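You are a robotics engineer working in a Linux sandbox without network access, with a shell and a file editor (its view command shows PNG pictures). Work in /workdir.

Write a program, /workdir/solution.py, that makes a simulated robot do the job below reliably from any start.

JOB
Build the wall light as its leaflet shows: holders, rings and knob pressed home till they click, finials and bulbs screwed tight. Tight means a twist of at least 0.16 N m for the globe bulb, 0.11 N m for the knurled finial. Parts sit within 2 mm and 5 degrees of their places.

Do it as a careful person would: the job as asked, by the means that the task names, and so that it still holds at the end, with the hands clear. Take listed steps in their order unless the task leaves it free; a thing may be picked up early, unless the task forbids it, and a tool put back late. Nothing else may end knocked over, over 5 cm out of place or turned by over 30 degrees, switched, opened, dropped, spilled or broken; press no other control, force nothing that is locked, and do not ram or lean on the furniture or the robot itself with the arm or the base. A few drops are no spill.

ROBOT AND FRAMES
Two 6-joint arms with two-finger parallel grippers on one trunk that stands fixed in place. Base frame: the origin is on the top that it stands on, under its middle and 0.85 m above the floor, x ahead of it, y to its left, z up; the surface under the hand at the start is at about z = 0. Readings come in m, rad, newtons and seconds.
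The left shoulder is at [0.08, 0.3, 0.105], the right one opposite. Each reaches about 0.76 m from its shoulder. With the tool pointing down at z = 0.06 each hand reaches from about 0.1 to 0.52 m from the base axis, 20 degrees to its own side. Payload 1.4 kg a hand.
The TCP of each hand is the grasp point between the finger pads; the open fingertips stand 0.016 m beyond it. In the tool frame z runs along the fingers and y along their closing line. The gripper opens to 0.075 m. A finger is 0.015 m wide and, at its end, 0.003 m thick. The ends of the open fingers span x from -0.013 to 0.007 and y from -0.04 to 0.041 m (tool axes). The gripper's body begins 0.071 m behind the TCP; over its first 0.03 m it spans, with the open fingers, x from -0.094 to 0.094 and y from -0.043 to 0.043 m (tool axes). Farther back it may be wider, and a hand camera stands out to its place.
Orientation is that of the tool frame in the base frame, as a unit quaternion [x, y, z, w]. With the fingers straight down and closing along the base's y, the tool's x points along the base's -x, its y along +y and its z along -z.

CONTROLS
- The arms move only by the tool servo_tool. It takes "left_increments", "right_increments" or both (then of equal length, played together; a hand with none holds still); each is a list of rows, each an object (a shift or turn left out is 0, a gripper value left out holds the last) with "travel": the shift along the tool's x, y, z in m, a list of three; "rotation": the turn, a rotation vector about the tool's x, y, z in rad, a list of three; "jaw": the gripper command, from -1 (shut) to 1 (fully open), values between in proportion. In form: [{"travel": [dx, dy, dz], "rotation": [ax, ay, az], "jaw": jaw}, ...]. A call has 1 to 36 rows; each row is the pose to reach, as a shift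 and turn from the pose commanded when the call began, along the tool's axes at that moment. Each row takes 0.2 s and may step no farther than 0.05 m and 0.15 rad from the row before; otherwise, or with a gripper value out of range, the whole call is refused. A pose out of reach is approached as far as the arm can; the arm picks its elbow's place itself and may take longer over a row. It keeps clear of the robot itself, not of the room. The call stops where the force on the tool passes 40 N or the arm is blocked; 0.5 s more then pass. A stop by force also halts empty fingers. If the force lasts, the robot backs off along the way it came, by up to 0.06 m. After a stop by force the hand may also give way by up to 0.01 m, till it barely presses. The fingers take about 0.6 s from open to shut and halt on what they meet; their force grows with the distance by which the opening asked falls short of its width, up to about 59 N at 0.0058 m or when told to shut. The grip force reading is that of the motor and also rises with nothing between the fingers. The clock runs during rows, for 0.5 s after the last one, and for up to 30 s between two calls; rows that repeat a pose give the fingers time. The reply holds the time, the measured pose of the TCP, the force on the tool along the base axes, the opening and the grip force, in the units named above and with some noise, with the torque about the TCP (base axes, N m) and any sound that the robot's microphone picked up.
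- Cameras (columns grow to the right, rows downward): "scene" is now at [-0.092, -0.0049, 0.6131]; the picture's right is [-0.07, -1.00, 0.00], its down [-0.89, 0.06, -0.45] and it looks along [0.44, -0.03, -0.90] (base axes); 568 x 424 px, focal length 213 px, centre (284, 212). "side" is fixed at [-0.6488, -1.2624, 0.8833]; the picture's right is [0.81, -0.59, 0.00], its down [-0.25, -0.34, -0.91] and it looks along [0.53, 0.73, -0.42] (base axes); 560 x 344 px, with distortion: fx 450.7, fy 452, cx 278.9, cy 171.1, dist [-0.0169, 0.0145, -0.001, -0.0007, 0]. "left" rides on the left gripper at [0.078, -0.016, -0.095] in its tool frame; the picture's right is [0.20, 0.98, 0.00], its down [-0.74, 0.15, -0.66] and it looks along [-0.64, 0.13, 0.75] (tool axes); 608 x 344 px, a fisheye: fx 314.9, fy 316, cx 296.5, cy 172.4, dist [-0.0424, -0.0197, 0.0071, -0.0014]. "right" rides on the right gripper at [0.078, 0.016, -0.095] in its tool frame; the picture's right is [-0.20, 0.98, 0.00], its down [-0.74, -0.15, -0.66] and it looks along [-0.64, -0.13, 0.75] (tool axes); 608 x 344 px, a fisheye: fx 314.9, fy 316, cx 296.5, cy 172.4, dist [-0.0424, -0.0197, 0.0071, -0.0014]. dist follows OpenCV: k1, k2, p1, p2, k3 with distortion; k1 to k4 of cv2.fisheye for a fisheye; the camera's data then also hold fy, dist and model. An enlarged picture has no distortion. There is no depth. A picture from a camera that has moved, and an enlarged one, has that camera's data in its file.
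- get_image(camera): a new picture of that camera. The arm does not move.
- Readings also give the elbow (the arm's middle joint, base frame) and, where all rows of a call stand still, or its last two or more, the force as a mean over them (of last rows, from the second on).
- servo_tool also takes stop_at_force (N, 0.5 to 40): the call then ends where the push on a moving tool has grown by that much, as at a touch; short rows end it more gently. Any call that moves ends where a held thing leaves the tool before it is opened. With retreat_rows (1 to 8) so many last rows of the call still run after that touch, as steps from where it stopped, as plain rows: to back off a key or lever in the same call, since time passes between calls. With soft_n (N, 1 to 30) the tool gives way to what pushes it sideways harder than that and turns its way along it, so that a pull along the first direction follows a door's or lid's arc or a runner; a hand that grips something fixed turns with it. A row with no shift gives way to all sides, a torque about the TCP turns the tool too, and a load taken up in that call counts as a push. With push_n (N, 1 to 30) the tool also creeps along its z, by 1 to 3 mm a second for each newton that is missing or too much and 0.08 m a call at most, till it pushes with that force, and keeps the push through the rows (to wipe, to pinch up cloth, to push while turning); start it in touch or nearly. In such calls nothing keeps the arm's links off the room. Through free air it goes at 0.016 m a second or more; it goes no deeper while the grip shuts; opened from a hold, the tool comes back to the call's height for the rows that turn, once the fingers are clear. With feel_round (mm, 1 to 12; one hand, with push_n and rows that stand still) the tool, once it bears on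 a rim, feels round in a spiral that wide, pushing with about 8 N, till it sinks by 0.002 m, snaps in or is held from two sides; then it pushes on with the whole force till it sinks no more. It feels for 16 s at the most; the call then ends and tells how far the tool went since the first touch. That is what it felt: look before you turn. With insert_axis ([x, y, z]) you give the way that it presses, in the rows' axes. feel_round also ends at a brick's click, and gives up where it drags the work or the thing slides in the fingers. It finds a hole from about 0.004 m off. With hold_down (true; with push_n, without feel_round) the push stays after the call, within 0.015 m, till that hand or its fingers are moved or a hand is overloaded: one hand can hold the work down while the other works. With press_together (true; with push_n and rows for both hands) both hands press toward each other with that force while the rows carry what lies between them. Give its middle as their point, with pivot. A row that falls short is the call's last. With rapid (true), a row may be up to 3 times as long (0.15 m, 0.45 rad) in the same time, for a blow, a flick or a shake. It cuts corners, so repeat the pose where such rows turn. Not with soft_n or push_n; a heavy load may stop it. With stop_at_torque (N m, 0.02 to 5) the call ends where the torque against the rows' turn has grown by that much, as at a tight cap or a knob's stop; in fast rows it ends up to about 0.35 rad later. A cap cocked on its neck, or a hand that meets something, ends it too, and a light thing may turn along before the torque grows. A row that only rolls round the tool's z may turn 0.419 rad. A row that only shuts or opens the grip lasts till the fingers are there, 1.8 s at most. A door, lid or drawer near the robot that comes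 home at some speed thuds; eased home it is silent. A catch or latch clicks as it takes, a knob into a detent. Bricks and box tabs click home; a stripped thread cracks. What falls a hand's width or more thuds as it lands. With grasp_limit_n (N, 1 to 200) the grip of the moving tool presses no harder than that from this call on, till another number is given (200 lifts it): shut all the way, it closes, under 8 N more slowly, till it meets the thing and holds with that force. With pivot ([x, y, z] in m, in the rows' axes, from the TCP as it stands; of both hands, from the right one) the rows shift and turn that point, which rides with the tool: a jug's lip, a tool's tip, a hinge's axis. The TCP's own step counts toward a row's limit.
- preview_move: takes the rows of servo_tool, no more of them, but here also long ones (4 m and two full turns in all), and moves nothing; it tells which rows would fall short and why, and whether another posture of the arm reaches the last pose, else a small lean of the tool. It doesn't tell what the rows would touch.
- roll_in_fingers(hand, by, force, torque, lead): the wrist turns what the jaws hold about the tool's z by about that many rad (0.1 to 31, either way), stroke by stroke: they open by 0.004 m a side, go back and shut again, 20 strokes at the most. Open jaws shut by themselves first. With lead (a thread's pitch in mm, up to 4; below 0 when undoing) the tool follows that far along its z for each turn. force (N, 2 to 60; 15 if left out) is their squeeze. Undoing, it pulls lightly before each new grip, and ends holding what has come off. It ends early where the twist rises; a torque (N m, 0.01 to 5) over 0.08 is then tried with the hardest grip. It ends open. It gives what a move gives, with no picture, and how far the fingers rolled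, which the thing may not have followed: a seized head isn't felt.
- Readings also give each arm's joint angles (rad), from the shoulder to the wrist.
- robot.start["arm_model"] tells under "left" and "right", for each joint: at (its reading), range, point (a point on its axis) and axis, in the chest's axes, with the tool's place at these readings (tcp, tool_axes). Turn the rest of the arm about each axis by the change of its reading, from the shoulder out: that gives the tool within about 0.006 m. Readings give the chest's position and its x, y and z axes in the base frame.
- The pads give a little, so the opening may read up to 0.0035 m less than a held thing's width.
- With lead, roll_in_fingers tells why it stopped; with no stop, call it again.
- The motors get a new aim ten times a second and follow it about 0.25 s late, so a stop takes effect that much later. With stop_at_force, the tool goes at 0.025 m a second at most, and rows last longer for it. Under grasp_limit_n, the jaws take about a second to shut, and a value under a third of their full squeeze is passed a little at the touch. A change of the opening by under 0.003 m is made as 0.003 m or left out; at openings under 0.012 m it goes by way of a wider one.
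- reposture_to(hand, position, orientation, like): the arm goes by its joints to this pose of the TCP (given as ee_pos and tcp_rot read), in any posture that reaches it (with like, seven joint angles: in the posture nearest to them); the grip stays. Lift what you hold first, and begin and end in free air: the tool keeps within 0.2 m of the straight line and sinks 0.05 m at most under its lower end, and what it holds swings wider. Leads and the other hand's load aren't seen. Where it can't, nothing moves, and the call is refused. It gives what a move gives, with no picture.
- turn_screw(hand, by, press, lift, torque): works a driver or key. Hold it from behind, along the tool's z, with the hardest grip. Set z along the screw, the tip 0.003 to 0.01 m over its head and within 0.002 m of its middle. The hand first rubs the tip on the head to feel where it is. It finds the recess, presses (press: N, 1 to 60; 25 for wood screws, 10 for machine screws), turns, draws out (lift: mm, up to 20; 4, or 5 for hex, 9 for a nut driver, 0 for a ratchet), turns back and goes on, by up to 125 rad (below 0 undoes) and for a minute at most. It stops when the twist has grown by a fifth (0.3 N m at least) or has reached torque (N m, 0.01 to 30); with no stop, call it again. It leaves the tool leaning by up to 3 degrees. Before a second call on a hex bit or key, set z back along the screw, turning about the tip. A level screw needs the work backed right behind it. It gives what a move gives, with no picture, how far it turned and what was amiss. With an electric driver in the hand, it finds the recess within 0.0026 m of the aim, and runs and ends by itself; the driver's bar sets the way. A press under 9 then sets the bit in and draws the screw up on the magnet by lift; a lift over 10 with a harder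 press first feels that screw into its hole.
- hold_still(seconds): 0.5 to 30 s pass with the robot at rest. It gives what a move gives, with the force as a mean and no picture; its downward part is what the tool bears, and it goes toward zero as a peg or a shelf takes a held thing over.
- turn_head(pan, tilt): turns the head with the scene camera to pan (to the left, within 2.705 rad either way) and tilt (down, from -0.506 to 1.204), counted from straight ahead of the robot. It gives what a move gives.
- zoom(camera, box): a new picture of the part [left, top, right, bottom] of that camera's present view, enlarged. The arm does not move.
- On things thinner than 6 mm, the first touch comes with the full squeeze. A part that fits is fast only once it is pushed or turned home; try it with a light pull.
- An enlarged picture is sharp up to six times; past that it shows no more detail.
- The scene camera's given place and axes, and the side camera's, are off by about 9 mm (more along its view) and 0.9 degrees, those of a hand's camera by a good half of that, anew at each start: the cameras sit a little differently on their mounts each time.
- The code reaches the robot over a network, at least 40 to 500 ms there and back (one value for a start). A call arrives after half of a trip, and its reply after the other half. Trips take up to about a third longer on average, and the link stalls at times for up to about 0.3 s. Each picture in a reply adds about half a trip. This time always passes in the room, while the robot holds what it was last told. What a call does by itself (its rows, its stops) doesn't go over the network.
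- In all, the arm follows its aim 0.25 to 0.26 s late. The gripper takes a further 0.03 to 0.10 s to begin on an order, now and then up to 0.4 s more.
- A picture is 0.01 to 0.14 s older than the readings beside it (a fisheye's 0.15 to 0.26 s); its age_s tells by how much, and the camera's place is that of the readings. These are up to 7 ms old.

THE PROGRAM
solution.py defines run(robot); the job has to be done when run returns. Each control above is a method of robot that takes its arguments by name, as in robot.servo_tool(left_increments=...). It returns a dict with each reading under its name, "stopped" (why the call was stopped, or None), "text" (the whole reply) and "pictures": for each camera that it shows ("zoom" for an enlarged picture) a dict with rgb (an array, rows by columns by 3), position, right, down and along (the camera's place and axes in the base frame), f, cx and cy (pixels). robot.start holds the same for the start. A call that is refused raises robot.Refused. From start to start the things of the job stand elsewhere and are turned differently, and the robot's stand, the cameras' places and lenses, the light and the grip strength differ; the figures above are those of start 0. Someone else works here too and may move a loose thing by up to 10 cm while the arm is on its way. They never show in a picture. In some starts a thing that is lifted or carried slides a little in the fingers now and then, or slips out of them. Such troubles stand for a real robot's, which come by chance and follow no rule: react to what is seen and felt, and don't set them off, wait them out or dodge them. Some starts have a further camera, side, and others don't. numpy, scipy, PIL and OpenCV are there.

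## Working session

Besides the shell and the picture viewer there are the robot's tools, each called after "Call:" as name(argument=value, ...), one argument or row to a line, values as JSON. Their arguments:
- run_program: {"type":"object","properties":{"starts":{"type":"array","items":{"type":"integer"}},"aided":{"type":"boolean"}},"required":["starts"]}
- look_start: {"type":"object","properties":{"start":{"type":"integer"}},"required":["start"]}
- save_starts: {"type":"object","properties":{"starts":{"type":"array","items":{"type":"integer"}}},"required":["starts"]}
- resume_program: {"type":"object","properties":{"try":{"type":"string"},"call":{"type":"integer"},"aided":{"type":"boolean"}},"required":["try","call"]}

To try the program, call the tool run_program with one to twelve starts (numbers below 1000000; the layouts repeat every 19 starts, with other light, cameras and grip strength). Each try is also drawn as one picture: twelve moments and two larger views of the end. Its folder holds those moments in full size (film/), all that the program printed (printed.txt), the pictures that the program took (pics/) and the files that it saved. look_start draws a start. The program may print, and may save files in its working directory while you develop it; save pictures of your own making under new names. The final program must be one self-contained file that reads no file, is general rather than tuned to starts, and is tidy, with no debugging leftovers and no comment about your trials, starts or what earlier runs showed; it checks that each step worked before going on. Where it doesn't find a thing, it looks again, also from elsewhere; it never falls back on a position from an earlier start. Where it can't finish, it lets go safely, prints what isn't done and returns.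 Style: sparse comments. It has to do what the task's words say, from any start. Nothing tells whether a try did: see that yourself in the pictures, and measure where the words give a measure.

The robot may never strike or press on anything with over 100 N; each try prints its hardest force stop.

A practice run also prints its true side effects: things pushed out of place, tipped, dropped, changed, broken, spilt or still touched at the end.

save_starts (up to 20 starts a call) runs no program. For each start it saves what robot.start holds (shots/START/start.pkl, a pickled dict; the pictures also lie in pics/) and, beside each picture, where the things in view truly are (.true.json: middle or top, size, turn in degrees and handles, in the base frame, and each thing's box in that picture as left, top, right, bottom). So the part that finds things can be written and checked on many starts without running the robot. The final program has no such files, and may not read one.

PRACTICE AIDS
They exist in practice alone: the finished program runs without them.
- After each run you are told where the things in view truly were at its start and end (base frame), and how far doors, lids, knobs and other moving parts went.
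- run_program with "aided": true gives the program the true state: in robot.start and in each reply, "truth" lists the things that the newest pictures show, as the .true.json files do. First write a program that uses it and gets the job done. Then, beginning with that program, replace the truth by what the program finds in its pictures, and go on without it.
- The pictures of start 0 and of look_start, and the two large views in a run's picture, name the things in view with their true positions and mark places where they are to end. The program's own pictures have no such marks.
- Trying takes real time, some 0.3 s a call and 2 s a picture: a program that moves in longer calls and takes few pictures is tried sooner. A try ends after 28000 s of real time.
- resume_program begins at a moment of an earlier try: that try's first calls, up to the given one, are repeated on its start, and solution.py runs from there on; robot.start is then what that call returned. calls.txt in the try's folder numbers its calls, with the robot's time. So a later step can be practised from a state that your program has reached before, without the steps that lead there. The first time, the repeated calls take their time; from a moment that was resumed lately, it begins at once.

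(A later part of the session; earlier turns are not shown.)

```bash
cd /workdir && cat src/a_geom.py src/b_vision.py
```

```text
"""Builds the three-lamp wall light of the leaflet with a two-armed robot."""
import copy
import itertools
import math
import cv2
import numpy as np
from scipy.spatial.transform import Rotation

EX, EY, EZ = np.eye(3)
RAD = math.pi / 180


# ---------------------------------------------------------------- geometry

def vec(*v):
    return np.array(v, float)


def norm(v):
    return math.sqrt(float(np.dot(v, v)))


def unit(v):
    return np.asarray(v, float) / (norm(v) + 1e-12)


def cross(a, b):
    return np.array([a[1] * b[2] - a[2] * b[1], a[2] * b[0] - a[0] * b[2], a[0] * b[1] - a[1] * b[0]])


def rot(v):
    return cv2.Rodrigues(np.asarray(v, float))[0]


def rotvec(R):
    return Rotation.from_matrix(R[:3, :3]).as_rotvec()


def pose(R=None, p=None):
    T = np.eye(4)
    if R is not None:
        T[:3, :3] = R
    if p is not None:
        T[:3, 3] = p
    return T


def shift(x=0.0, y=0.0, z=0.0):
    return pose(p=(x, y, z))


def spin(angle):
    return pose(rot(EZ * angle))


def inv(T):
    return pose(T[:3, :3].T, -T[:3, :3].T @ T[:3, 3])


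def apply(T, points):
    return np.asarray(points) @ T[:3, :3].T + T[:3, 3]


def twist(v):
    return pose(rot(v[3:]), v[:3])


def untwist(T):
    return np.r_[T[:3, 3], rotvec(T)]


def rot_of(A, B):
    """The turn from A to B, in A's axes."""
    return cv2.Rodrigues(A[:3, :3].T @ B[:3, :3])[0].ravel()


def adjoint(T):
    """Takes a twist in the frame T to the frame that T is given in."""
    R = T[:3, :3]
    return np.block([[R, np.cross(T[:3, 3], R.T).T], [np.zeros((3, 3)), R]])


def between(a, b):
    """The shortest rotation that takes direction a to direction b."""
    axis = cross(a, b)
    return rot(unit(axis) * math.atan2(norm(axis), np.dot(a, b)))


def angle_of(a, b):
    return math.atan2(norm(cross(a, b)), np.dot(a, b))


def wrap(angle, period=2 * math.pi):
    return (angle + period / 2) % period - period / 2


def heading(angle):
    return vec(math.cos(angle), math.sin(angle), 0)


def along_axis(axis, p):
    """A frame at p whose z is the given axis."""
    axis = unit(axis)
    x = unit(cross(EY if abs(axis[1]) < 0.9 else EX, axis))
    return pose(np.c_[x, cross(axis, x), axis], p)


def blend(A, B, s):
    return pose(A[:3, :3] @ rot(s * rotvec(A[:3, :3].T @ B[:3, :3])), A[:3, 3] + s * (B[:3, 3] - A[:3, 3]))


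# -------------------------------------------------------------- kinematics

class Chain:
    """One arm: waist, three pitch joints, a sideways wrist joint and the roll."""
    UPPER, FORE, FORE_RISE, WRIST, TOOL, CRANK, OFFSET = 0.264, 0.245, 0.06, 0.074, 0.1663, 0.044, 0.02

    def __init__(self, model, chest):
        used = [0, 1, 3, 4, 5, 6]
        self.base = vec(*model['point'][0][:2], model['point'][1][2]) + chest
        self.side = -model['axis'][0][2]
        self.low, self.high = np.array(model['range'])[used].T
        self.used = used

    def frames(self, q):
        """Shoulder, elbow, the two wrist points and the tool's pose."""
        out, lateral = heading(-self.side * q[0]), heading(math.pi / 2 - self.side * q[0])
        link = lambda a: out * math.sin(a) + EZ * math.cos(a)
        shoulder = self.base + out * self.OFFSET
        elbow = shoulder + self.UPPER * link(q[1])
        wrist = elbow + self.FORE * link(q[1] + q[2]) + self.FORE_RISE * link(q[1] + q[2] - math.pi / 2)
        pitch = q[1] + q[2] + q[3]
        centre = wrist + self.WRIST * link(pitch)
        swing, roll = self.side * (q[4] - math.pi / 2), -self.side * q[5]
        z = link(pitch) * math.cos(swing) + lateral * math.sin(swing)
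        x0 = link(pitch + math.pi / 2)
        x = x0 * math.cos(roll) + cross(z, x0) * math.sin(roll)
        return shoulder, elbow, wrist, centre, pose(np.c_[x, cross(z, x), z], centre + self.TOOL * z + self.CRANK * x)

    def fk(self, q):
        return self.frames(q)[4]

    def ik(self, T):
        x, z = T[:3, 0], T[:3, 2]
        w = T[:3, 3] - self.TOOL * z - self.CRANK * x - self.base
        azimuth = math.atan2(w[1], w[0])
        out, lateral = heading(azimuth), heading(azimuth + math.pi / 2)
        swing = math.asin(max(-1, min(1, z @ lateral)))
        pitch = math.atan2(z @ out, z[2]) % (2 * math.pi)
        r = math.hypot(w[0], w[1]) - self.OFFSET - self.WRIST * math.sin(pitch)
        h = w[2] - self.WRIST * math.cos(pitch)
        fore, reach = math.hypot(self.FORE, self.FORE_RISE), math.hypot(r, h)
        c = (reach ** 2 - self.UPPER ** 2 - fore ** 2) / (2 * self.UPPER * fore)
        if abs(c) > 1:
            return None
        bend = math.acos(c)
        q1 = math.atan2(r, h) - math.atan2(fore * math.sin(bend), self.UPPER + fore * c)
        q2 = bend + math.atan2(self.FORE_RISE, self.FORE)
        x0 = out * math.cos(pitch) - EZ * math.sin(pitch)
        roll = math.atan2(x @ cross(z, x0), x @ x0)
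        return vec(-self.side * azimuth, q1, q2, pitch - q1 - q2, self.side * swing + math.pi / 2, -self.side * roll)

    def axes(self, q):
        """A point on each joint's axis, the axes, and the tool's pose."""
        shoulder, elbow, wrist, centre, T = self.frames(q)
        lateral = heading(math.pi / 2 - self.side * q[0])
        axes = [-self.side * EZ, lateral, lateral, lateral, self.side * cross(centre - wrist, lateral) / self.WRIST,
                -self.side * T[:3, 2]]
        return np.array([self.base, shoulder, elbow, wrist, centre, centre]), np.array(axes), T

    def jacobian(self, q):
        """Shift of the TCP and turn of the tool, in the base's axes, for each joint."""
        points, axes, T = self.axes(q)
        return np.c_[np.cross(axes, T[:3, 3] - points), axes].T

    def weight(self, q):
        """Roughly the torque of gravity on each joint."""
        points, axes, T = self.axes(q)
        centres = np.r_[(points[1:4] + points[2:5]) / 2, [apply(T, (-0.044, 0, -0.11))]]
        loads = vec(1.2, 1.0, 0.75, 0.8) * 9.8
        moments = [loads[j:] @ (centres[j:] - points[j + 1]) for j in range(4)]
        return vec(0, *(m[0] * a[1] - m[1] * a[0] for m, a in zip(moments, axes[1:])), 0)

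    def margin(self, q):
        return -1.0 if q is None else min((q - self.low).min(), (self.high - q).min())


def tool_pose(p, yaw, lean=0.0):
    """Fingers down, the camera looking along yaw; lean tips the fingers that way."""
    return pose(rot(EZ * yaw) @ rot(EY * (math.pi - lean)), p)


# ------------------------------------------------------------------ vision

GREY, BLUE, GREEN, RED = vec(.33, .34, .33), vec(0, 0, 1), vec(0, 1, 0), vec(1, 0, 0)
WARM, ORANGE, ANY = vec(.6, .4, -1), vec(1, -.4, -.6), vec(0, 0, 0)
WOOD = vec(205, 166, 108)
AROUND = np.array([unit(v) for v in itertools.product((-1, 0, 1), repeat=3) if any(v)])


def camera_pose(picture):
    u, _, v = np.linalg.svd(np.c_[picture['right'], picture['down'], picture['along']])
    return pose(u @ v, picture['position'])


class View:
    """A pinhole picture; T is the best guess of the camera's pose."""

    def __init__(self, picture):
        self.rgb = picture['rgb']
        self.f, self.centre = picture['f'], vec(picture['cx'] - 0.5, picture['cy'] - 0.5)
        self.T = self.told = camera_pose(picture)
        self.size = vec(self.rgb.shape[1], self.rgb.shape[0])
        self.blocked = np.zeros(self.rgb.shape[:2], np.uint8)
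        self.layers, self.cov, self.wood = {}, np.zeros((6, 6)), WOOD

    def reduced(self, k):
        small = copy.copy(self)
        small.size, small.f, small.centre, small.layers = self.size // k, self.f / k, (self.centre + 0.5) / k - 0.5, {}
        w, h = small.size.astype(int)
        small.rgb = cv2.resize(self.rgb[:h * k, :w * k], (w, h), interpolation=cv2.INTER_AREA)
        small.blocked = self.blocked[k // 2::k, k // 2::k][:h, :w].copy()
        return small

    def wood_colour(self):
        """The colour of the bench top as this camera shows it."""
        uv = self.project([(x, y, 0) for x in np.arange(0.02, 0.44, 0.008) for y in np.arange(-0.5, 0.7, 0.008)])
        colours = sample(self.rgb, uv[self.usable(uv)][None])[0].astype(float)
        t = np.log(colours + 8)
        colours = colours[(t[:, 1] - t[:, 2] > 0.25) & (t[:, 0] - t[:, 1] > 0.06) & (t[:, 1] > 4.5)]
        return np.median(colours[colours[:, 1] >= np.median(colours[:, 1])], 0) if len(colours) > 100 else None

    def tint(self, name):
        """Which pixels have this colour, judged against the wood."""
        if name not in self.layers:
            rgb = cv2.GaussianBlur(self.rgb.astype(np.float32), (0, 0), 0.9) * (WOOD / self.wood).astype(np.float32)
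            t = np.log(rgb + 8) - np.log(WOOD + 8).astype(np.float32)
            red, yellow, light = t[..., 0] - t[..., 1], t[..., 1] - t[..., 2], t[..., 1]
            shade = np.minimum(light, 0)
            redder, yellower = red + 0.3 * shade, yellow + 0.4 * shade
            green = (red < -0.29) & (yellow > -0.37) & (yellow < 0.1) & (light > -1.3)
            brass = ((yellower > 0.17) & (redder < 0.16)) | ((yellow > 0.12) & (red < -0.08))
            self.layers.update(
                green=green, white=(yellow < -0.18) & (red > -0.29) & (light > -0.4),
                black=(light < -1.05) | ((light < -0.3) & (yellow < -0.27) & (red > -0.29)),
                shiny=brass | (cv2.GaussianBlur(self.rgb[..., 1], (3, 3), 0) > 243),
                amber=(redder > 0.07) & (yellower > 0.03) & (light > -0.9),
                wood=(abs(redder + 0.02) < 0.11) & (yellower < 0.17) & (yellower > -0.2) & (light > -0.9))
        return self.layers[name]

    def doubt(self, T, spread):
        """The twists by which a thing at T may seem off: its own spread and the camera's."""
        A = adjoint(inv(T))
        return np.linalg.cholesky(A @ self.cov @ A.T + spread @ spread.T + 1e-12 * np.eye(6))

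    def tone(self, blur=0.8):
        if blur not in self.layers:
            self.layers[blur] = cv2.GaussianBlur(np.log(self.rgb.astype(np.float32) + 25), (0, 0), blur)
        return self.layers[blur]

    def response(self, cue, slack):
        """For 16 directions: is there an edge of this cue within slack pixels? At half size."""
        key = tuple(cue), slack
        if key not in self.layers:
            gx, gy = (cv2.Sobel(self.tone(), cv2.CV_32F, *d, scale=0.25) for d in ((1, 0), (0, 1)))
            if cue.any():
                gx, gy = gx @ cue.astype(np.float32), gy @ cue.astype(np.float32)
            else:
                k = (gx * gx + gy * gy).argmax(2)[..., None]
                gx, gy = np.take_along_axis(gx, k, 2)[..., 0], np.take_along_axis(gy, k, 2)[..., 0]
            size, way = cv2.cartToPolar(gx, gy)
            size = np.clip((size - 0.04) / 0.16, 0, 1) * (self.blocked == 0)
            disc = cv2.getStructuringElement(cv2.MORPH_ELLIPSE, (2 * slack + 1,) * 2)
            maps = []
            for k in range(16):
                agree = np.cos(way - np.float32(k * math.pi / 8))
                m = (255 * size * np.clip(((agree if cue.any() else abs(agree)) - 0.85) / 0.1, 0, 1)).astype(np.uint8)
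                maps.append(cv2.blur(cv2.dilate(m, disc), (slack | 1,) * 2)[::2, ::2])
            self.layers[key] = np.array(maps)
        return self.layers[key]

    def pixels(self, points):
        points = np.asarray(points)
        return self.f * points[..., :2] / np.maximum(points[..., 2:], 1e-4) + self.centre

    def project(self, points):
        return self.pixels(apply(inv(self.T), points))

    def rays(self, uv):
        xy = (np.asarray(uv, float) - self.centre) / self.f
        return np.concatenate([xy, np.ones(xy.shape[:-1] + (1,))], -1)

    def on_level(self, uv, z):
        d = self.rays(uv) @ self.T[:3, :3].T
        return self.T[:3, 3] + d * ((z - self.T[2, 3]) / d[..., 2:])

    def block(self, points, radius=0.0):
        """Masks the hull of balls round these points."""
        p = (apply(inv(self.T), points)[:, None] + radius * AROUND).reshape(-1, 3)
        p = p[p[:, 2] > 0.01]
        if len(p):
            cv2.fillConvexPoly(self.blocked, cv2.convexHull(self.pixels(p).clip(-9000, 9000).astype(np.int32)), 1)

    def usable(self, uv, border=3):
        ok = ((uv >= border) & (uv < self.size - 1 - border)).all(-1)
        ij = np.where(ok[..., None], uv, 0).astype(int)
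        return ok & (self.blocked[ij[..., 1], ij[..., 0]] == 0)


def sample(image, uv):
    uv = np.asarray(uv, np.float32)
    return cv2.remap(image, uv[..., 0], uv[..., 1], cv2.INTER_LINEAR, borderMode=cv2.BORDER_REPLICATE)


class Shape:
    """Edges to look for and the solids that may hide them. An edge's cue is the colour mix that rises inwards."""

    def __init__(self):
        self.fixed, self.turned, self.solids = [], [], []

    def edge(self, points, tangents, inward, cue, front=0.0, back=0.0):
        """It is seen where the normal front faces the eye or the normal back does, but not both."""
        self.fixed.append((points, *(np.broadcast_to(v, points.shape) for v in (tangents, inward, cue, front, back))))
        return self

    def line(self, a, b, inward, cue, step=0.002, front=0.0, back=0.0):
        a, b = vec(*a), vec(*b)
        n = max(2, int(norm(b - a) / step))
        return self.edge(a + np.outer((np.arange(n) + 0.5) / n, b - a), unit(b - a), inward, cue, front, back)

    def oblong(self, half_x, half_y, z, cue, y=0.0, trim=0.002, between=None):
        """With between, it is a silhouette: the crease of two faces whose normals rise by these angles."""
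        for out, along, a, b, step in ((EY, EX, half_y, half_x, 0.003), (EX, EY, half_x, half_y, 0.0015)):
            for s in (-1, 1):
                middle, half = vec(0, y, z) + s * a * out, (b - trim) * along
                faces = [s * out * math.cos(e) + EZ * math.sin(e) for e in between or ()]
                self.line(middle - half, middle + half, -unit(sum(faces)) if faces else -s * out, cue, step, *faces)
        return self

    def circle(self, r, z, cue, at=(0, 0), n=48, side=0, face=0, faces=None):
        """With side it counts only on the near (1) or far half, with face only when seen from above (1) or below."""
        a = np.linspace(0, 2 * math.pi, n, endpoint=False)
        out = np.c_[np.cos(a), np.sin(a), 0 * a]
        normals = [nr * out + nz * EZ for nr, nz in faces or [(side, face)]]
        return self.edge(vec(*at, z) + r * out, np.c_[-out[:, 1], out[:, 0], 0 * a], -sum(normals) if faces else -out,
                         cue, *normals)

    def outline(self, profile, cue, at=(0, 0), step=0.0014):
        """The silhouette of a round body with the given (radius, height) profile, from the bottom up."""
        profile = np.array(profile, float)
        normals = [unit((dz, -dr)) for dr, dz in np.diff(profile, axis=0)]
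        for (r, z), a, b in zip(profile[1:-1], normals, normals[1:]):
            if a[0] * b[1] - a[1] * b[0] > 0:
                self.circle(r, z, cue, at, max(12, int(2 * math.pi * r / step)), faces=(a, b))
        self.turned.append((profile, cue, vec(*at, 0), step))
        return self

    def block(self, low, high):
        self.solids.append(('block', vec(*low), vec(*high)))
        return self

    def tube(self, inner, outer, low, high, at=(0, 0)):
        self.solids.append(('tube', vec(*at), inner, outer, low, high))
        return self

    def ball(self, r, z, at=(0, 0)):
        self.solids.append(('ball', vec(*at, z), r))
        return self

    def add(self, other, x=0.0, y=0.0, z=0.0, edges=True):
        d = vec(x, y, z)
        if edges:
            self.fixed += [(g[0] + d,) + g[1:] for g in other.fixed]
            self.turned += [(profile + (0, z), c, at + (x, y, 0), step) for profile, c, at, step in other.turned]
        for s in other.solids:
            self.solids.append((s[0], s[1] + d, s[2] + d) if s[0] == 'block' else (s[0], s[1] + d, s[2])
                               if s[0] == 'ball' else (s[0], s[1] + d[:2], s[2], s[3], s[4] + z, s[5] + z))
        return self

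    def hides(self, points, eye):
        rays = eye - points
        length = np.linalg.norm(rays, axis=1)
        rays = rays / length[:, None] + 1e-9
        hidden = np.zeros(len(points), bool)
        slack = 0.0003

        def slab(low, high, axis):
            a, b = (low + slack - points[:, axis]) / rays[:, axis], (high - slack - points[:, axis]) / rays[:, axis]
            return np.minimum(a, b), np.maximum(a, b)

        def within(centre, r):
            o, d = points[:, :len(centre)] - centre, rays[:, :len(centre)]
            a, b = (d * d).sum(1), (o * d).sum(1)
            disc = b * b - a * ((o * o).sum(1) - r * r)
            root = np.sqrt(np.maximum(disc, 0))
            return np.where(disc > 0, (-b - root) / a, 9), np.where(disc > 0, (-b + root) / a, -9)

        for s in self.solids:
            if s[0] == 'block':
                spans = [slab(s[1][k], s[2][k], k) for k in range(3)]
            elif s[0] == 'ball':
                spans = [within(s[1], s[2] - slack)]
            else:
                spans = [slab(s[4], s[5], 2), within(s[1], s[3] - slack)]
            first = np.max([a for a, _ in spans] + [0 * length], 0)
            last = np.min([b for _, b in spans] + [length], 0)
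            hit = last > first
            if s[0] == 'tube' and s[2] > 0:
                a, b = within(s[1], s[2] + slack)
                hit &= (first < a) | (last > b)
            hidden |= hit
        return hidden

    def edges(self, eye):
        """Points, tangents, inward directions and cues of the edges seen from eye."""
        groups = list(self.fixed)
        for profile, cue, at, step in self.turned:
            e = eye - at
            far, bearing = math.hypot(e[0], e[1]) + 1e-9, math.atan2(e[1], e[0])
            for (r0, z0), (r1, z1) in zip(profile[:-1], profile[1:]):
                span = math.hypot(r1 - r0, z1 - z0)
                nr, nz = (z1 - z0) / span, (r0 - r1) / span
                c = (nr * r0 - nz * (e[2] - z0)) / (nr * far + 1e-12)
                if abs(c) >= 0.995:
                    continue
                n = max(1, round(span / step))
                s = (np.arange(n)[:, None] + 0.5) / n
                for a in (bearing + math.acos(c), bearing - math.acos(c)):
                    out = heading(a)
                    groups.append((at + out * (r0 + s * (r1 - r0)) + EZ * (z0 + s * (z1 - z0)),
                                   np.tile(unit(out * (r1 - r0) + EZ * (z1 - z0)), (n, 1)),
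                                   np.tile(-out * nr - EZ * nz, (n, 1)), np.tile(cue, (n, 1)), *np.zeros((2, n, 3))))
        points, tangents, inward, cues, front, back = (np.concatenate(g) for g in zip(*groups))
        seen = np.flatnonzero((((eye - points) * front).sum(1) >= 0) != (((eye - points) * back).sum(1) > 0))
        seen = seen[~self.hides(points[seen], eye)]
        return points[seen], tangents[seen], inward[seen], cues[seen]


class Trace:
    """The visible edges of a shape in a picture; C is the shape's pose in the camera's frame."""

    def __init__(self, view, shape, C, cover=None, clip=True):
        eye = inv(C)[:3, 3]
        points, tangents, inward, cues = shape.edges(eye)
        inside = apply(C, points)
        uv = view.pixels(inside)
        keep = inside[:, 2] > 0.02
        if clip:
            keep &= view.usable(uv)
        for other, D in cover or ():
            keep &= ~other.hides(apply(inv(D), inside), inv(D)[:3, 3])
        t = view.pixels(apply(C, points + 1e-4 * tangents)) - uv
        normal = np.c_[-t[:, 1], t[:, 0]] / (np.linalg.norm(t, axis=1)[:, None] + 1e-12)
        normal *= np.where(((view.pixels(apply(C, points + 1e-4 * inward)) - uv) * normal).sum(1) < 0, -1, 1)[:, None]
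        self.view, self.total = view, len(points)
        self.points, self.uv, self.normal, self.cues = points[keep], uv[keep], normal[keep], cues[keep]

    def search(self, reach):
        """Offsets along the normals to the likeliest edges, and their contrast."""
        steps = np.arange(-math.ceil(reach) - 2, math.ceil(reach) + 3, 1.0)
        along = np.c_[self.normal[:, 1], -self.normal[:, 0]]
        grid = self.uv[:, None] + steps[None, :, None] * self.normal[:, None]
        tone = self.view.tone()
        rows = sum(sample(tone, grid + k * along[:, None]) for k in (-1.2, 0, 1.2)) / 3
        rise = rows[:, 2:] - rows[:, :-2]
        free = ~self.cues.any(1)
        g = np.where(free[:, None], 0.6 * np.linalg.norm(rise, axis=2), np.einsum('nsc,nc->ns', rise, self.cues))
        g = g * self.view.usable(grid[:, 1:-1], 0)
        peak = (g[:, 1:-1] >= g[:, :-2]) & (g[:, 1:-1] > g[:, 2:])
        score = np.sqrt(np.clip(g[:, 1:-1], 0, 0.4)) * peak * np.exp(-0.5 * (steps[2:-2] / reach) ** 2)
        k, i = score.argmax(1), np.arange(len(g))
        a, b, c = g[i, k], g[i, k + 1], g[i, k + 2]
        offset = steps[k + 2] + np.clip(0.5 * (a - c) / np.minimum(a - 2 * b + c, -1e-6), -1, 1)
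        return offset, np.where(score[i, k] > 0, b, 0)

    def slopes(self, C):
        """How the edges move along their normals as the shape shifts and turns in its own frame."""
        p = apply(C, self.points)
        n = self.view.f / p[:, 2:] * np.c_[self.normal, -(self.normal * p[:, :2]).sum(1) / p[:, 2]] @ C[:3, :3]
        return np.c_[n, np.cross(self.points, n)]


def seek(view, shape, C, spread, cover=None, tries=3000, best=4):
    """The likeliest poses near C; spread's columns are the twists by which C may be off."""
    trace = Trace(view, shape, C, cover, clip=False)
    if len(trace.points) < 8:
        return []
    rng = np.random.default_rng(len(trace.points))
    pick = rng.permutation(len(trace.points))[:260]
    points, cues = trace.points[pick].astype(np.float32), trace.cues[pick]
    ways = np.round(np.arctan2(trace.normal[pick, 1], trace.normal[pick, 0]) / (math.pi / 8)).astype(int) % 16
    kinds, kind = np.unique(cues, axis=0, return_inverse=True)
    moves = np.sqrt(np.median(((trace.slopes(C) @ spread) ** 2).sum(1)))

    def score(twists, slack):
        R = (C[:3, :3] @ Rotation.from_rotvec(twists[:, 3:]).as_matrix()).astype(np.float32)
        uv = view.pixels(points @ R.transpose(0, 2, 1) + apply(C, twists[:, :3]).astype(np.float32)[:, None])
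        seen = view.usable(uv)
        ij = (np.where(seen[..., None], uv + 1, 0) / 2).astype(int)
        maps = np.array([view.response(c, slack) for c in kinds])
        hits = maps[kind.ravel(), ways, ij[..., 1], ij[..., 0]] / 255
        return np.where(seen, hits, 0.25).mean(1)

    z = rng.normal(size=(tries, spread.shape[1]))
    z[0] = 0
    scale = 1.0
    for count in (40, 20, 10, best):
        slack = min((2, 4, 8), key=lambda s: abs(s - 0.3 * moves * scale))
        value = score(z @ spread.T, slack) - 0.003 * (z * z).sum(1)
        kept = []
        for i in np.argsort(-value)[:600]:
            if not kept or ((z[kept] - z[i]) ** 2).sum(1).min() > 0.1:
                kept.append(i)
                if len(kept) == count:
                    break
        leaders = z[kept]
        scale *= 0.42
        z = np.r_[leaders, np.repeat(leaders, tries // (2 * len(kept)), 0)]
        z[len(kept):] += scale * rng.normal(size=z[len(kept):].shape)
    return [C @ twist(spread @ v) for v in leaders]


class Fit:
    """A shape's pose C in the camera's frame, drawn to the picture's edges but held near a guess."""

    def __init__(self, view, shape, C, guess, spread, cover=None, reaches=(7, 5, 3, 2, 2)):
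        self.view, self.C, self.quality, self.count, self.info = view, C, 0.0, 0, np.zeros((6, 6))
        stiffness = np.linalg.inv(spread @ spread.T + 1e-13 * np.eye(6))
        for reach in reaches:
            trace = Trace(view, shape, self.C, cover)
            if len(trace.points) < 12:
                self.quality = 0.0
                return
            offset, contrast = trace.search(reach)
            J, away, step = trace.slopes(self.C), untwist(inv(guess) @ self.C), np.zeros(6)
            sure = np.clip((contrast - 0.03) / 0.1, 0, 1) * 2 / reach
            for _ in range(4):
                weight = sure / (1 + ((offset - J @ step) / (0.3 * reach)) ** 2) ** 2
                self.info = J.T @ (J * weight[:, None])
                step = np.linalg.solve(self.info + stiffness, J.T @ (weight * offset) - stiffness @ away)
            self.C = self.C @ twist(step)
            good = (abs(offset - J @ step) < 1.2) & (contrast > 0.05)
            self.quality, self.count = good.sum() / max(len(good), 0.35 * trace.total), int(good.sum())
        self.T = view.T @ self.C


def find(view, shape, T, spread, cover=None, tries=3000, best=4):
    """The best fit of a shape thought to be at T, or None."""
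    C, spread = inv(view.T) @ T, view.doubt(T, spread)
    starts = seek(view, shape, C, spread, cover, tries, best) if tries else []
    fits = [Fit(view, shape, D, C, spread, cover) for D in starts + [C]]
    fit = max(fits, key=lambda f: f.quality)
    return fit if fit.quality > 0 else None
```

```bash
cd /workdir && cat src/c_parts.py src/d_arm.py
```

```text
# ------------------------------------------------------------------- parts

MM = 0.001
SEATS, STUDS, SHAFT = [(x, 0.013) for x in (-0.08, 0.0, 0.08)], [(x, 0.013) for x in (-0.04, 0.04)], (0.0, -0.033)
TRAY_FLOOR, SEAT_FLOOR, BOX_TOP, STUD_TOP = 0.005, 0.0185, 0.037, 0.053


def mm(*v):
    return np.array(v, float) * MM


def board_shape():
    s = Shape().block(mm(-135, -50, 2), mm(135, 50, 14)).block(mm(-133, -48, 0), mm(133, 48, 16))
    for e in (-75, -45, -15, 15, 45, 75):
        out, up = 0.002 * math.cos(e * RAD), 0.002 * math.sin(e * RAD)
        s.oblong(0.133 + out, 0.048 + out, (0.014 if e > 0 else 0.002) + up, -GREEN, trim=0.006,
                 between=((e - 15) * RAD, (e + 15) * RAD))
    s.oblong(0.116, 0.024, BOX_TOP, BLUE, 0.013).oblong(0.113, 0.021, BOX_TOP, -BLUE, 0.013)
    s.oblong(0.116, 0.024, 0.016, BLUE, 0.013)
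    for y in (-9.5, 35.5):
        s.block(mm(-116, y - 1.5, 0), mm(116, y + 1.5, 37))
    for x in (-114.5, 114.5):
        s.block(mm(x - 1.5, -11, 0), mm(x + 1.5, 37, 37))
    for at in SEATS:
        s.circle(0.0161, 0.028, -GREY, at).circle(0.0131, 0.028, GREY, at).tube(0.0131, 0.0161, 0, 0.028, at)
        s.circle(0.0078, SEAT_FLOOR, WARM, at, 32).circle(0.0051, SEAT_FLOOR, -WARM, at, 24)
    return s.circle(0.0136, 0.018, GREEN, SHAFT)


def finger_shape(gap):
    s = Shape()
    for k in (-1, 1):
        p = lambda x, y, z: (x * MM, k * (y * MM + gap / 2), z * MM)
        s.line(p(6, 2.94, 12.8), p(5.9, 7.63, -13.2), -k * EY, -GREY, 0.0011)
        s.line(p(5.9, 7.63, -13.2), p(5.9, 19.2, -40.8), -k * EY, -GREY, 0.0011)
        s.line(p(6, -0.28, 12.8), p(4.7, 2.16, -40.8), k * EY, -GREY, 0.0013, k * EY)
        s.line(p(5, -0.28, 13.8), p(-7.3, -0.41, 10.9), k * EY, -GREY, 0.0011, -k * EY)
        s.line(p(-7.3, -0.41, 10.9), p(-49.5, 2.42, -30.8), k * EY, -GREY, 0.002, -k * EY)
        s.line(p(6, 0.2, 13.8), p(6, 2.4, 13.8), -EZ, -GREY, 0.0003)
    return s


def finger_hulls(gap):
    """The corners of convex pieces that cover the fingers."""
    levels = [(15, -9, -1.2, 3.8), (-13, -33, -0.2, 8.6), (-60, -80, 1.5, 29)]
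    return [np.array([(x * MM, k * (y * MM + gap / 2), z * MM) for z, back, inner, outer in levels[i:i + 2]
                      for x in (back, 6.5) for y in (inner, outer)]) for i in (0, 1) for k in (-1, 1)]


class Kind:
    """A round part: z runs up its axis from its foot; drums (r, low, high) bound it; it is gripped at grip."""

    def __init__(self, name, count, tint, shape, drums, grip, width, bore=0.0, lies=(), squeeze=25):
        self.name, self.count, self.tint, self.shape, self.squeeze = name, count, tint, shape, squeeze
        self.drums, self.grip, self.width, self.bore, self.lies = mm(*drums), grip * MM, width * MM, bore * MM, lies
        self.radius, self.height = self.drums[:, 0].max(), self.drums[:, 2].max()
        self.middle = self.grip if name in ('bulb', 'finial') else self.height / 2
        around = np.array([heading(a) for a in np.arange(16) * math.pi / 8])
        self.rim = np.concatenate([r * around + EZ * z for r, low, high in self.drums for z in (low, high)])
        self.flesh = ((self.radius + self.bore) / 2 * around + EZ * self.height * 0.7 if bore else
                      np.concatenate([0.4 * r * around[::4] + EZ * (low + s * (high - low))
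                                      for r, low, high in self.drums for s in (0.3, 0.7) if r > 0.5 * self.radius]))

    def resting(self, xy, floor, tilt=0.0, yaw=0.0):
        """Its pose on a floor, with its middle over xy."""
        T = along_axis(heading(yaw) * math.sin(tilt) + EZ * math.cos(tilt), (*xy, 0)) @ shift(z=-self.middle)
        return shift(z=floor - apply(T, self.rim)[:, 2].min()) @ T

    def centre(self, T):
        return apply(T, EZ * self.middle)

    def spread(self, T, side, up, turn, tilt):
        """Twists for a shift, a turn about the vertical and a tilt, all about its middle."""
        return adjoint(inv(T) @ pose(p=self.centre(T))) * vec(side, side, up, tilt, tilt, turn)


def bulb_shape():
    a = np.linspace(-1.03, math.pi / 2, 12)
    s = Shape().outline(mm((7.9, 17), (12.3, 29.4)), BLUE).outline(np.c_[0.024 * np.cos(a), 0.05 + 0.024 * np.sin(a)], BLUE)
    s.circle(0.0079, 0.017, ANY, n=30, side=1).outline(mm((0, 1), (7.7, 1), (7.7, 17)), ANY, step=0.0028)
    return s.ball(0.0238, 0.05).tube(0, 0.0079, 0.001, 0.03)


def plate_shape():
    s = Shape().oblong(0.12, 0.028, 0.016, ANY).block(mm(-120, -28, 0), mm(120, 28, 16))
    for x in (-0.08, 0, 0.08):
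        s.circle(0.0131, 0.016, ANY, (x, 0), 60)
    return s.circle(0.0032, 0.016, ANY, (-0.04, 0), 16).circle(0.0032, 0.016, ANY, (0.04, 0), 16)


HOLDER = Kind('holder', 3, 'white', Shape().outline(mm((0, 0), (10.8, 0), (12.5, 1.7), (12.5, 50.6), (0, 50.6)), BLUE)
              .circle(0.0088, 0.0497, -BLUE, n=36, face=1).tube(0, 0.0125, 0.0017, 0.0497),
              [(12.5, 0, 50.6)], 38, 25, lies=(90,))
FINIAL = Kind('finial', 2, 'shiny', Shape().outline(mm((0, 0), (6.9, 0), (6.9, 11), (4.9, 11), (4.9, 19), (8.9, 20),
                                                       (8.9, 30), (7, 32), (0, 32)), WARM, step=0.0008)
              .tube(0, 0.0069, 0, 0.011).tube(0, 0.0049, 0, 0.032).tube(0, 0.0089, 0.02, 0.03),
              [(7, 0, 11), (5, 11, 19), (9, 19, 32)], 25, 18, lies=(86,))
ROSETTE = Kind('rosette', 3, 'shiny', Shape().outline(mm((0, 0), (21.95, 0), (21.95, 8.7), (19.1, 11.9), (0, 11.9)), WARM)
               .circle(0.02195, 0.0087, ANY, n=80, side=1).circle(0.0131, 0.0119, ANY, n=60, face=1)
               .tube(0.0131, 0.02195, 0, 0.0087), [(22, 0, 12)], 5.5, 44, bore=13.1)
SHADE = Kind('shade', 3, 'amber', Shape().outline(mm((0, 0), (25, 0), (29, 13.2), (0, 13.2)), ORANGE)
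             .circle(0.0132, 0, -ORANGE, n=60, side=-1).circle(0.0132, 0.002, -ORANGE, n=60, side=1),
             [(26, 0, 7), (29, 7, 14)], 11, 58, bore=13.2, squeeze=14)
RING = Kind('ring', 3, 'black', Shape().outline(mm((0, 0), (16.85, 0), (16.85, 15.8), (0, 15.8)), -GREY)
            .circle(0.0128, 0.0158, ANY, n=60, face=1).circle(0.01685, 0.0158, ANY, n=70, side=1)
            .tube(0.0128, 0.01685, 0, 0.0158), [(17, 0, 16)], 10, 34, bore=12.8)
BULB = Kind('bulb', 3, 'white', bulb_shape(), [(8, 0, 17), (11, 17, 28), (18, 29, 66), (22.5, 41.5, 58.5), (24, 49, 51),
                                               (9, 60, 73)], 50, 48, lies=(71, 90), squeeze=14)
KNOB = Kind('knob', 1, 'black', Shape().outline(mm((0, 0), (10, 0), (10, 16), (0, 16)), -GREY, step=0.0008)
            .tube(0, 0.01, 0, 0.016), [(10, 0, 16)], 10, 20, lies=(90,))
PLATE = Kind('plate', 1, None, plate_shape(), [(28, 0, 16)], 10, 56)
CUP = Shape().circle(0.0118, 0.0153, GREY, n=60, side=1).circle(0.0089, 0.0153, -GREY, n=50).tube(0.0089, 0.0118, 0, 0.0153)
PLATE.rim = mm(*[(x, y, z) for x in range(-120, 121, 15) for y in (-28, 28) for z in (0, 16)])
ROUND_KINDS = SHADE, BULB, RING, ROSETTE, HOLDER, FINIAL, KNOB
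BOARD = board_shape()
# half sizes and posts (x, y, radius, height) of the tray with the pegs and the tray with the cups
TRAYS = [(mm(125, 135), mm((29, -40, 2, 9), (29, 40, 2, 9))), (mm(125, 125), mm(*[(79, y, 12, 16) for y in (-84, 0, 84)]))]


def share(view, tint, points):
    uv = view.project(points)
    ij = uv[view.usable(uv)].round().astype(int)
    return view.tint(tint)[ij[:, 1], ij[:, 0]].mean() if len(ij) else 0.0


def silhouette(view, kind, T):
    return cv2.convexHull(view.project(apply(T, kind.rim)).clip(-4000, 4000).astype(np.int32))


def colour_score(view, kind, T):
    """Is the part's colour there, and does it end where the part does?"""
    if not kind.tint:
        return 1.0
    centre = kind.centre(T)
    sight = unit(centre - view.T[:3, 3])
    flat = apply(T, kind.rim) - centre
    flat -= np.outer(flat @ sight, sight)
    ways = apply(along_axis(sight, 0), [heading(a) for a in np.arange(24) * math.pi / 12])
    halo = centre + ways * ((ways @ flat.T).max(1) + 0.004)[:, None]
    inside, outside = share(view, kind.tint, apply(T, kind.flesh)), share(view, kind.tint, halo)
    return min(1, 0.2 + 1.3 * inside) * min(1, 1.25 - outside)


def slide(view, shape, T, reach):
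    """The best edge score of a shape near T, and the picture shift that gives it."""
    trace = Trace(view, shape, inv(view.T) @ T, clip=False)
    pick = np.linspace(0, len(trace.uv) - 1, 70).astype(int)
    ways = np.round(np.arctan2(trace.normal[pick, 1], trace.normal[pick, 0]) / (math.pi / 8)).astype(int) % 16
    n = int(reach / 2) + 1
    total = np.zeros((2 * n + 1, 2 * n + 1), np.int32)
    for (u, v), way, cue in zip(((trace.uv[pick] + 1) / 2).astype(int) - n, ways, trace.cues[pick]):
        patch = view.response(cue, 2)[way, max(v, 0):max(0, v + 2 * n + 1), max(u, 0):max(0, u + 2 * n + 1)]
        total[max(-v, 0):max(-v, 0) + patch.shape[0], max(-u, 0):max(-u, 0) + patch.shape[1]] += patch
    v, u = np.unravel_index(cv2.blur(total, (2, 2)).argmax(), total.shape)
    return total[v, u] / (255 * len(pick)), 2 * vec(u - n - 0.5, v - n - 0.5)


def mouth_end(view, T):
    """1 where a lying holder's dark mouth is at the top of T, -1 where it is at the foot, 0 where no end is in sight."""
    for end, z in ((1, HOLDER.height - 0.001), (-1, 0.001)):
        face = apply(T, [EZ * z + 0.004 * heading(a) for a in range(6)])
        if end * T[:3, 2] @ unit(view.T[:3, 3] - face[0]) > 0.2 and view.usable(view.project(face)).all():
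            return -end if share(view, 'white', face) + share(view, 'wood', face) > 0.5 else end
    return 0


def rest_fit(view, kind, T, side=0.002, cover=(), tries=300):
    """The fit of a part that rests near T, with a score that also counts its colour."""
    lying = T[2, 2] < 0.9
    tilt = (0.15 if kind is BULB else 0.06) if lying else 0.05 if kind is BULB else 0.004
    turn = 0.15 if lying else 0.03 if kind is PLATE else 1e-4
    if kind is BULB and not lying:
        cover = [*cover, (CUP, inv(view.T) @ T)]
    fit = find(view, kind.shape, T, kind.spread(T, side, 0.0015, turn, tilt), cover, tries, best=2)
    end = mouth_end(view, fit.T) if fit and kind is HOLDER and lying else 1
    if end < 0:
        T = fit.T @ shift(z=kind.height) @ pose(rot(EX * math.pi))
        fit = find(view, kind.shape, T, kind.spread(T, 0.001, 0.0015, 0.03, 0.03), cover, 0)
    if fit:
        fit.sure = end != 0
        fit.kind, fit.score = kind, fit.quality * colour_score(view, kind, fit.T)
    return fit


def spot(view, kind, floor, allowed, taken):
    """Fits of the parts of a kind in a view; floor(xy) is the height they rest on, allowed(xy) where they may be."""
    px = view.f / norm(view.on_level(view.size / 2, 0.01) - view.T[:3, 3])
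    k = max(1, int(px / 1250))
    small = view.layers.setdefault(k, view.reduced(k))
    grid = np.stack(np.meshgrid(*(np.arange(0, n, 4) for n in small.size)), -1)
    region = allowed(small.on_level(grid, min(kind.radius, kind.middle))[..., :2]) & (small.rays(grid) @ small.T[2, :3] < 0)
    region = cv2.resize(region.astype(np.uint8), small.blocked.shape[::-1], interpolation=cv2.INTER_NEAREST)
    mask = (small.tint(kind.tint) * region * (small.blocked == 0)).astype(np.float32)
    for other, T in taken:
        cv2.fillConvexPoly(mask, silhouette(small, other, T), 0)
        cv2.polylines(mask, [silhouette(small, other, T)], True, 0, 5)
    size = px / k * max(kind.radius, 0.4 * kind.height if kind is not BULB else 0)
    turns = 8 if kind is KNOB else 16
    postures = [(t * RAD, n * 2 * math.pi / turns) for t in kind.lies for n in range(turns)]

    def placed(uv, tilt, yaw):
        height = kind.centre(kind.resting((0, 0), 0, tilt, yaw))[2]
        level = floor(small.on_level(uv, height + 0.003)[:2])
        return kind.resting(small.on_level(uv, height + level)[:2], level, tilt, yaw)

    found = []
    for _ in range(kind.count + 5):
        density = cv2.blur(cv2.blur(mask, (int(1.6 * size) | 1,) * 2), (int(size) | 1,) * 2)
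        _, peak, _, uv = cv2.minMaxLoc(density)
        if peak < 0.12:
            break
        trials = [(*slide(small, kind.shape, placed(uv, *p), 0.7 * size + 4), p) for p in [(0, 0)] + postures]
        trials = [t for t in trials[:1] + sorted(trials[1:], key=lambda t: -t[0])[:3] if t[0] > 0.3]
        fits = [rest_fit(small, kind, placed(uv + move, *p)) for _, move, p in trials]
        fits = [f for f in fits if f and f.score > 0.35 and allowed(kind.centre(f.T)[:2])]
        fits = [rest_fit(view, kind, f.T, 0.001, tries=0) if k > 1 else f for f in fits]
        fit = max(filter(None, fits), key=lambda f: f.score, default=None)
        cv2.circle(mask, uv, int(0.9 * size), 0, -1)
        if fit and fit.score > 0.35:
            cv2.fillConvexPoly(mask, silhouette(small, kind, fit.T), 0)
            cv2.polylines(mask, [silhouette(small, kind, fit.T)], True, 0, 5)
            found.append(fit)
    return found


def plan_match(view, channels, z, patches, yaws, best=3, near=None):
    """Poses at which a pattern of (channel, worth, x, y, half x, half y) patches best matches the bench seen from above."""
    cell = 0.004
    xs, ys = np.arange(-0.05, 0.62, cell), np.arange(-0.8, 0.95, cell)
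    cells = np.stack(np.meshgrid(xs, ys, [z], indexing='ij'), -1)[:, :, 0]
    uv = view.project(cells)
    maps = [np.where(view.usable(uv), sample(c.astype(np.float32), uv), np.float32(0.4)) for c in channels]
    offsets = np.stack(np.meshgrid(*[np.arange(-42, 43) * cell] * 2, indexing='ij'), -1)
    inside = (cells[..., 0] > 0.12) & (cells[..., 0] < 0.46) & (near(cells[..., :2]) if near else True)
    found = []
    for yaw in yaws:
        local, kernels = offsets @ rot(EZ * yaw)[:2, :2], np.zeros((len(maps), 85, 85), np.float32)
        for channel, worth, x, y, half_x, half_y in patches:
            patch = (abs(local - (x, y)) <= (half_x, half_y)).all(-1)
            kernels[channel] += worth * patch / patch.sum()
        _, value, _, (j, i) = cv2.minMaxLoc(sum(cv2.filter2D(m, -1, k) for m, k in zip(maps, kernels)), np.uint8(inside))
        found.append((value, shift(xs[i], ys[j]) @ spin(yaw)))
    return [T for _, T in sorted(found, key=lambda f: -f[0])[:best]]


def board_guesses(view):
    bare = view.tint('wood') | view.tint('green')
    channels = bare, view.tint('white'), ~(bare | view.tint('white') | view.tint('black'))
    patches = [(0, -1, 0, 0, 0.133, 0.048), (1, 1, 0, 0.013, 0.115, 0.022), (2, 1, 0, -0.033, 0.13, 0.014),
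               (2, 0.25, 0.126, 0, 0.007, 0.046), (2, 0.25, -0.126, 0, 0.007, 0.046),
               (0, 0.3, 0, -0.068, 0.13, 0.01), (0, 0.3, 0, 0.068, 0.13, 0.01)]
    return plan_match(view, channels, 0.022, patches, np.arange(0, 360, 6) * RAD, 6)


def tray_guess(view, half, near):
    a, b = half
    patches = [(0, 1, 0, 0, a, b), (1, -1, 0, 0, a, b)] + [
        (c, w, *p) for c, w in ((0, -0.2), (1, 0.1)) for s in (-1, 1)
        for p in ((s * (a + 0.012), 0, 0.01, b), (0, s * (b + 0.012), a, 0.01))]
    return plan_match(view, (view.tint('green'), view.tint('wood')), 0.006, patches, np.arange(-24, 25, 3) * RAD, 1, near)[0]


def tray_shape(half):
    return Shape().oblong(*half, 0.007, vec(-1.6, 1.3, 0), trim=0.005)


def plate_guesses(view, near):
    channels = ~(view.tint('wood') | view.tint('green')) | view.tint('white'), view.tint('black') | view.tint('green')
    patches = [(0, 1, 0, 0, 0.118, 0.026), (0, -0.3, 0, 0.046, 0.12, 0.008), (0, -0.3, 0, -0.046, 0.12, 0.008),
               (1, -1, 0, 0, 0.118, 0.026)] + [(1, 0.4, x, 0, 0.009, 0.009) for x in (-0.08, 0, 0.08)]
    return plan_match(view, channels, 0.02, patches, np.arange(0, 180, 5) * RAD, 3, near)


# -------------------------------------------------------------------- arms

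class Trouble(Exception):
    pass


def fisheye_pixel(lens, d):
    r = math.hypot(d[0], d[1]) + 1e-9
    a = math.atan2(r, d[2])
    a *= 1 + sum(k * a ** (2 * i + 2) for i, k in enumerate(lens['dist']))
    return vec(lens['f'] * a * d[0] / r + lens['cx'], lens['fy'] * a * d[1] / r + lens['cy'])


class Arm:
    """Moves one arm in true coordinates; its reading errors are learnt with its own camera."""
    PLAY = vec(2.6, 0.7, 0.5, 0.7, 0.8, 1.2) * 1e-3
    DRAG = vec(4, 6, 7.5, 5.5, 5, 5) * 1e-3
    STIFF = vec(80, 80, 80, 10, 10, 10)
    # joint offsets, sag per N m, the mount's twist and the camera's twist
    USUAL = np.r_[np.zeros(6), 0, 6e-4, 1.5e-3, 4.5e-3, 0.011, 0, 0, 0, -0.004, 0, -0.014, 0, np.zeros(6)]
    DOUBT = np.r_[0.012, 0.012, 0.016, 0.05, 0.035, 0.04, 1e-6, 4e-4, 1.5e-3, 2e-3, 3e-3, 1e-6,
                  0.015, 0.011, 0.005, 0.007, 0.009, 0.01, 0.004, 0.004, 0.006, 0.006, 0.006, 0.004]

    def __init__(self, robot, name):
        self.robot, self.name = robot, name
        self.chain = Chain(robot.start['arm_model'][name], vec(*robot.start['chest position']))
        self.lens = robot.start['pictures'][name]
        self.q, self.slack, self.bias = None, np.zeros(6), np.zeros(6)
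        self.held, self.hold, self.gap, self.heard = None, None, 0.075, ''
        self.note(robot.start)
        self.command = self.chain.fk(self.q)
        self.plain_eye = inv(self.command) @ camera_pose(self.lens)
        self.sights, self.cov, self.wood = [], np.diag(self.DOUBT ** 2), WOOD
        self.adopt(self.USUAL.copy())

    def adopt(self, x):
        self.x = x
        self.mount = pose(p=self.chain.base) @ twist(x[12:18]) @ pose(p=-self.chain.base)
        self.unmount, self.eye = inv(self.mount), twist(x[18:]) @ self.plain_eye

    def note(self, reply):
        get = lambda key: reply[f'{self.name}_{key}']
        q = self.chain.ik(pose(Rotation.from_quat(get('tcp_rot')).as_matrix(), get('ee_pos')))
        self.moved_to(vec(*get('joint angles'))[self.chain.used] if q is None else q)
        self.reply, self.opening = reply, get('opening')
        self.force, self.torque = vec(*get('ft_force')), vec(*get('ft_torque'))

    def moved_to(self, q):
        if self.q is not None:
            self.slack = np.clip(self.slack + (q - self.q) / (self.PLAY + 0.001), -1, 1)
        self.q = q

    def bent(self, q, slack=0.0):
        return q + self.x[:6] + self.x[6:12] * self.chain.weight(q) - self.PLAY * slack

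    def pose_at(self, q, slack=0.0):
        return self.mount @ self.chain.fk(self.bent(q, slack))

    @property
    def tool(self):
        return self.pose_at(self.q, self.slack)

    def solve(self, T, margin=0.03):
        """The joint readings at which the tool is truly at T, or None."""
        q = self.chain.ik(self.unmount @ T)
        if q is None or self.chain.margin(q - self.x[:6]) < margin - 0.02:
            return None
        q = q - self.x[:6]
        q = q - self.x[6:12] * self.chain.weight(q)
        return q if self.chain.margin(q) >= margin else None

    def sensitivity(self, q, slack=0.0):
        """The camera's pose and its twist, about the origin, for each number of the model."""
        points, axes, T = self.chain.axes(self.bent(q, slack))
        joints = adjoint(self.mount) @ np.c_[np.cross(points, axes), axes].T
        T = self.mount @ T
        return T @ self.eye, np.c_[joints, joints * self.chain.weight(q),
                                   adjoint(self.mount @ pose(p=self.chain.base)), adjoint(T)]

    def learn(self, fit, T=None):
        """Refits the model with one more sight of a thing at T, or of the fingers."""
        floor = vec(4, 4, 4, 30, 20, 15) * 1e-4 if T is not None else vec(4, 2, 5, 20, 20, 20) * 1e-4
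        weight = np.linalg.inv(4 * np.linalg.inv(fit.info + np.eye(6)) + np.diag(floor ** 2))
        self.sights.append((fit.view.q, fit.view.slack, fit.C, T, weight))
        for _ in range(3):
            H, b = np.diag(self.DOUBT ** -2.0), (self.USUAL - self.x) / self.DOUBT ** 2
            for q, slack, C, T, weight in self.sights:
                if T is None:
                    error, A = untwist(self.eye @ C), np.eye(6, 24, 18)
                else:
                    camera, A = self.sensitivity(q, slack)
                    error, A = untwist(inv(T) @ camera @ C), adjoint(inv(T)) @ A
                H, b = H + A.T @ weight @ A, b - A.T @ weight @ error
            self.cov = np.linalg.inv(H)
            self.adopt(self.x + self.cov @ b)

    def look(self, point, radius):
        """An enlarged picture of the ball round point, with the fingers masked."""
        d = apply(inv(self.tool @ self.eye), point)
        centre = np.clip(fisheye_pixel(self.lens, d), (12, 4), (596, 340))
        half = min(max(self.lens['f'] * math.atan(radius / norm(d)), 50), 210)
        size = np.minimum((half, 0.6 * half), np.minimum(centre, vec(608, 344) - centre))
        box = [int(round(v)) for v in np.r_[centre - size, centre + size]]
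        view = View(self.robot.zoom(camera=self.name, box=box)['pictures']['zoom'])
        q = self.chain.ik(view.told @ inv(self.plain_eye))
        if q is not None:
            self.moved_to(q)
        view.q, view.slack, view.wood = self.q, self.slack, self.wood
        view.T, A = self.sensitivity(self.q, self.slack)
        repeat = adjoint(self.tool) * vec(4, 4, 4, 15, 15, 15) * 1e-4
        view.cov = A @ self.cov @ A.T + repeat @ repeat.T
        for corners in finger_hulls(self.opening):
            view.block(apply(view.T @ inv(self.eye), corners))
        return view

    def load(self):
        """Points of what the fingers hold, in the tool's frame, as balls of no size."""
        if self.held:
            return np.c_[apply(self.hold, self.held.kind.rim), np.zeros(len(self.held.kind.rim))]

    def play(self, poses, gap=None, **options):
        """Plays commanded poses, given as the arm reads them; tells why it stopped, if it did."""
        if gap is not None:
            self.gap = min(max(gap, 0.0), 0.075)
        for first in range(0, len(poses), 36):
            batch, rows = poses[first:first + 36], []
            for T in batch:
                v = untwist(inv(self.command) @ T).round(7)
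                rows.append({'travel': v[:3].tolist(), 'rotation': v[3:].tolist()})
                if gap is not None:
                    rows[-1]['jaw'] = self.gap / 0.0375 - 1
            reply = self.robot.servo_tool(**{self.name + '_increments': rows}, **options)
            self.command = batch[-1]
            self.note(reply)
            self.heard += reply['text'].lower()
            if reply['stopped']:
                self.relax()
                return reply['stopped']
        return None

    def relax(self):
        """Commands the pose that the arm is in."""
        self.command = self.chain.fk(self.q + self.bias)
        try:
            self.note(self.robot.reposture_to(hand=self.name, position=self.command[:3, 3].tolist(), orientation=Rotation
                                              .from_matrix(self.command[:3, :3]).as_quat().tolist()))
        except self.robot.Refused:
            pass

    def spaced(self, path, pace):
        """Rows along joint waypoints, easing in and out."""
        path = [self.chain.ik(self.command)] + list(path)
        fine = np.array([path[0]] + [a + (b - a) * s for a, b in zip(path, path[1:])
                                     for s in np.linspace(0, 1, 2 + int(abs(b - a).max() / 0.02))[1:]])
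        poses = [self.chain.fk(q) for q in fine]
        steps = [max(norm(B[:3, 3] - A[:3, 3]) / pace, norm(rot_of(A, B)) / 0.14) for A, B in zip(poses, poses[1:])]
        done = np.r_[0, np.cumsum(steps)] + 1e-9 * np.arange(len(poses))
        widths = [0.5] + [1] * math.ceil(done[-1] - 1.4) + [0.6, 0.3] if done[-1] > 1.4 else [1] * math.ceil(done[-1])
        marks = np.cumsum(widths) / sum(widths) * done[-1]
        return [self.chain.fk([np.interp(m, done, column) for column in fine.T]) for m in marks]

    def follow(self, path, rest=1, **options):
        """Runs through joint waypoints, leading the last one by the joints' drag."""
        last = path[-1] - ([self.q] + path)[-2]
        way = np.where(abs(last) > 0.03, np.sign(last), 0)
        self.slack = np.where(way, way, self.slack)
        rows = self.spaced(path[:-1] + [path[-1] + self.bias + self.DRAG * way], 0.04)
        stopped = self.play(rows + rows[-1:] * rest, **options)
        if not stopped:
            self.bias = (self.bias + 0.7 * abs(way) * (path[-1] - self.q)).clip(-0.03, 0.03)
        return stopped

    def glide(self, *poses, pace=0.012, push=0.0, free=True, rest=1, **options):
        """Moves in straight lines through true poses, leading each joint by its drag; push presses down at the end."""
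        start, at, path, way = self.tool, self.q, [], np.zeros(6)
        for goal in poses:
            count = 1 + int(max(norm(goal[:3, 3] - start[:3, 3]) / 0.008, norm(rot_of(start, goal)) / 0.06))
            for k in range(count):
                want = self.solve(blend(start, goal, (k + 1) / count), 0.0)
                if want is None:
                    return 'out of reach'
                want = want + self.PLAY * self.slack
                want = want + self.PLAY * (np.clip(self.slack + (want - self.q) / 0.001, -1, 1) - self.slack)
                way = np.where(abs(want - at) > 0.0008, np.sign(want - at), 0)
                path.append(want + self.bias + self.DRAG * way)
                at = np.where(way, want, at)
            start = goal
        if push:
            path.append(path[-1] - push * self.chain.jacobian(want)[2] / self.STIFF)
        rows = self.spaced(path, pace)
        stopped = self.play(rows + rows[-1:] * rest, **options)
        if free and not stopped:
            self.bias = (self.bias + 0.6 * abs(way) * (want - self.q)).clip(-0.03, 0.03)
        return stopped

    def settle(self, T, tolerance, point=0 * EZ, tries=4):
        """Brings a point of the tool to within tolerance, sideways, of where it is at T."""
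        for _ in range(tries):
            off = apply(self.tool, point) - apply(T, point)
            if norm(off[:2]) < tolerance and abs(off[2]) < 0.0015 and norm(rot_of(self.tool, T)) < 0.008:
                break
            self.glide(T, rest=0)

    def grip(self, squeeze):
        self.play([self.command] * 2, 0.0, grasp_limit_n=squeeze)

    def open(self, gap):
        if abs(gap - self.gap) > 0.002:
            self.play([self.command], gap)
```

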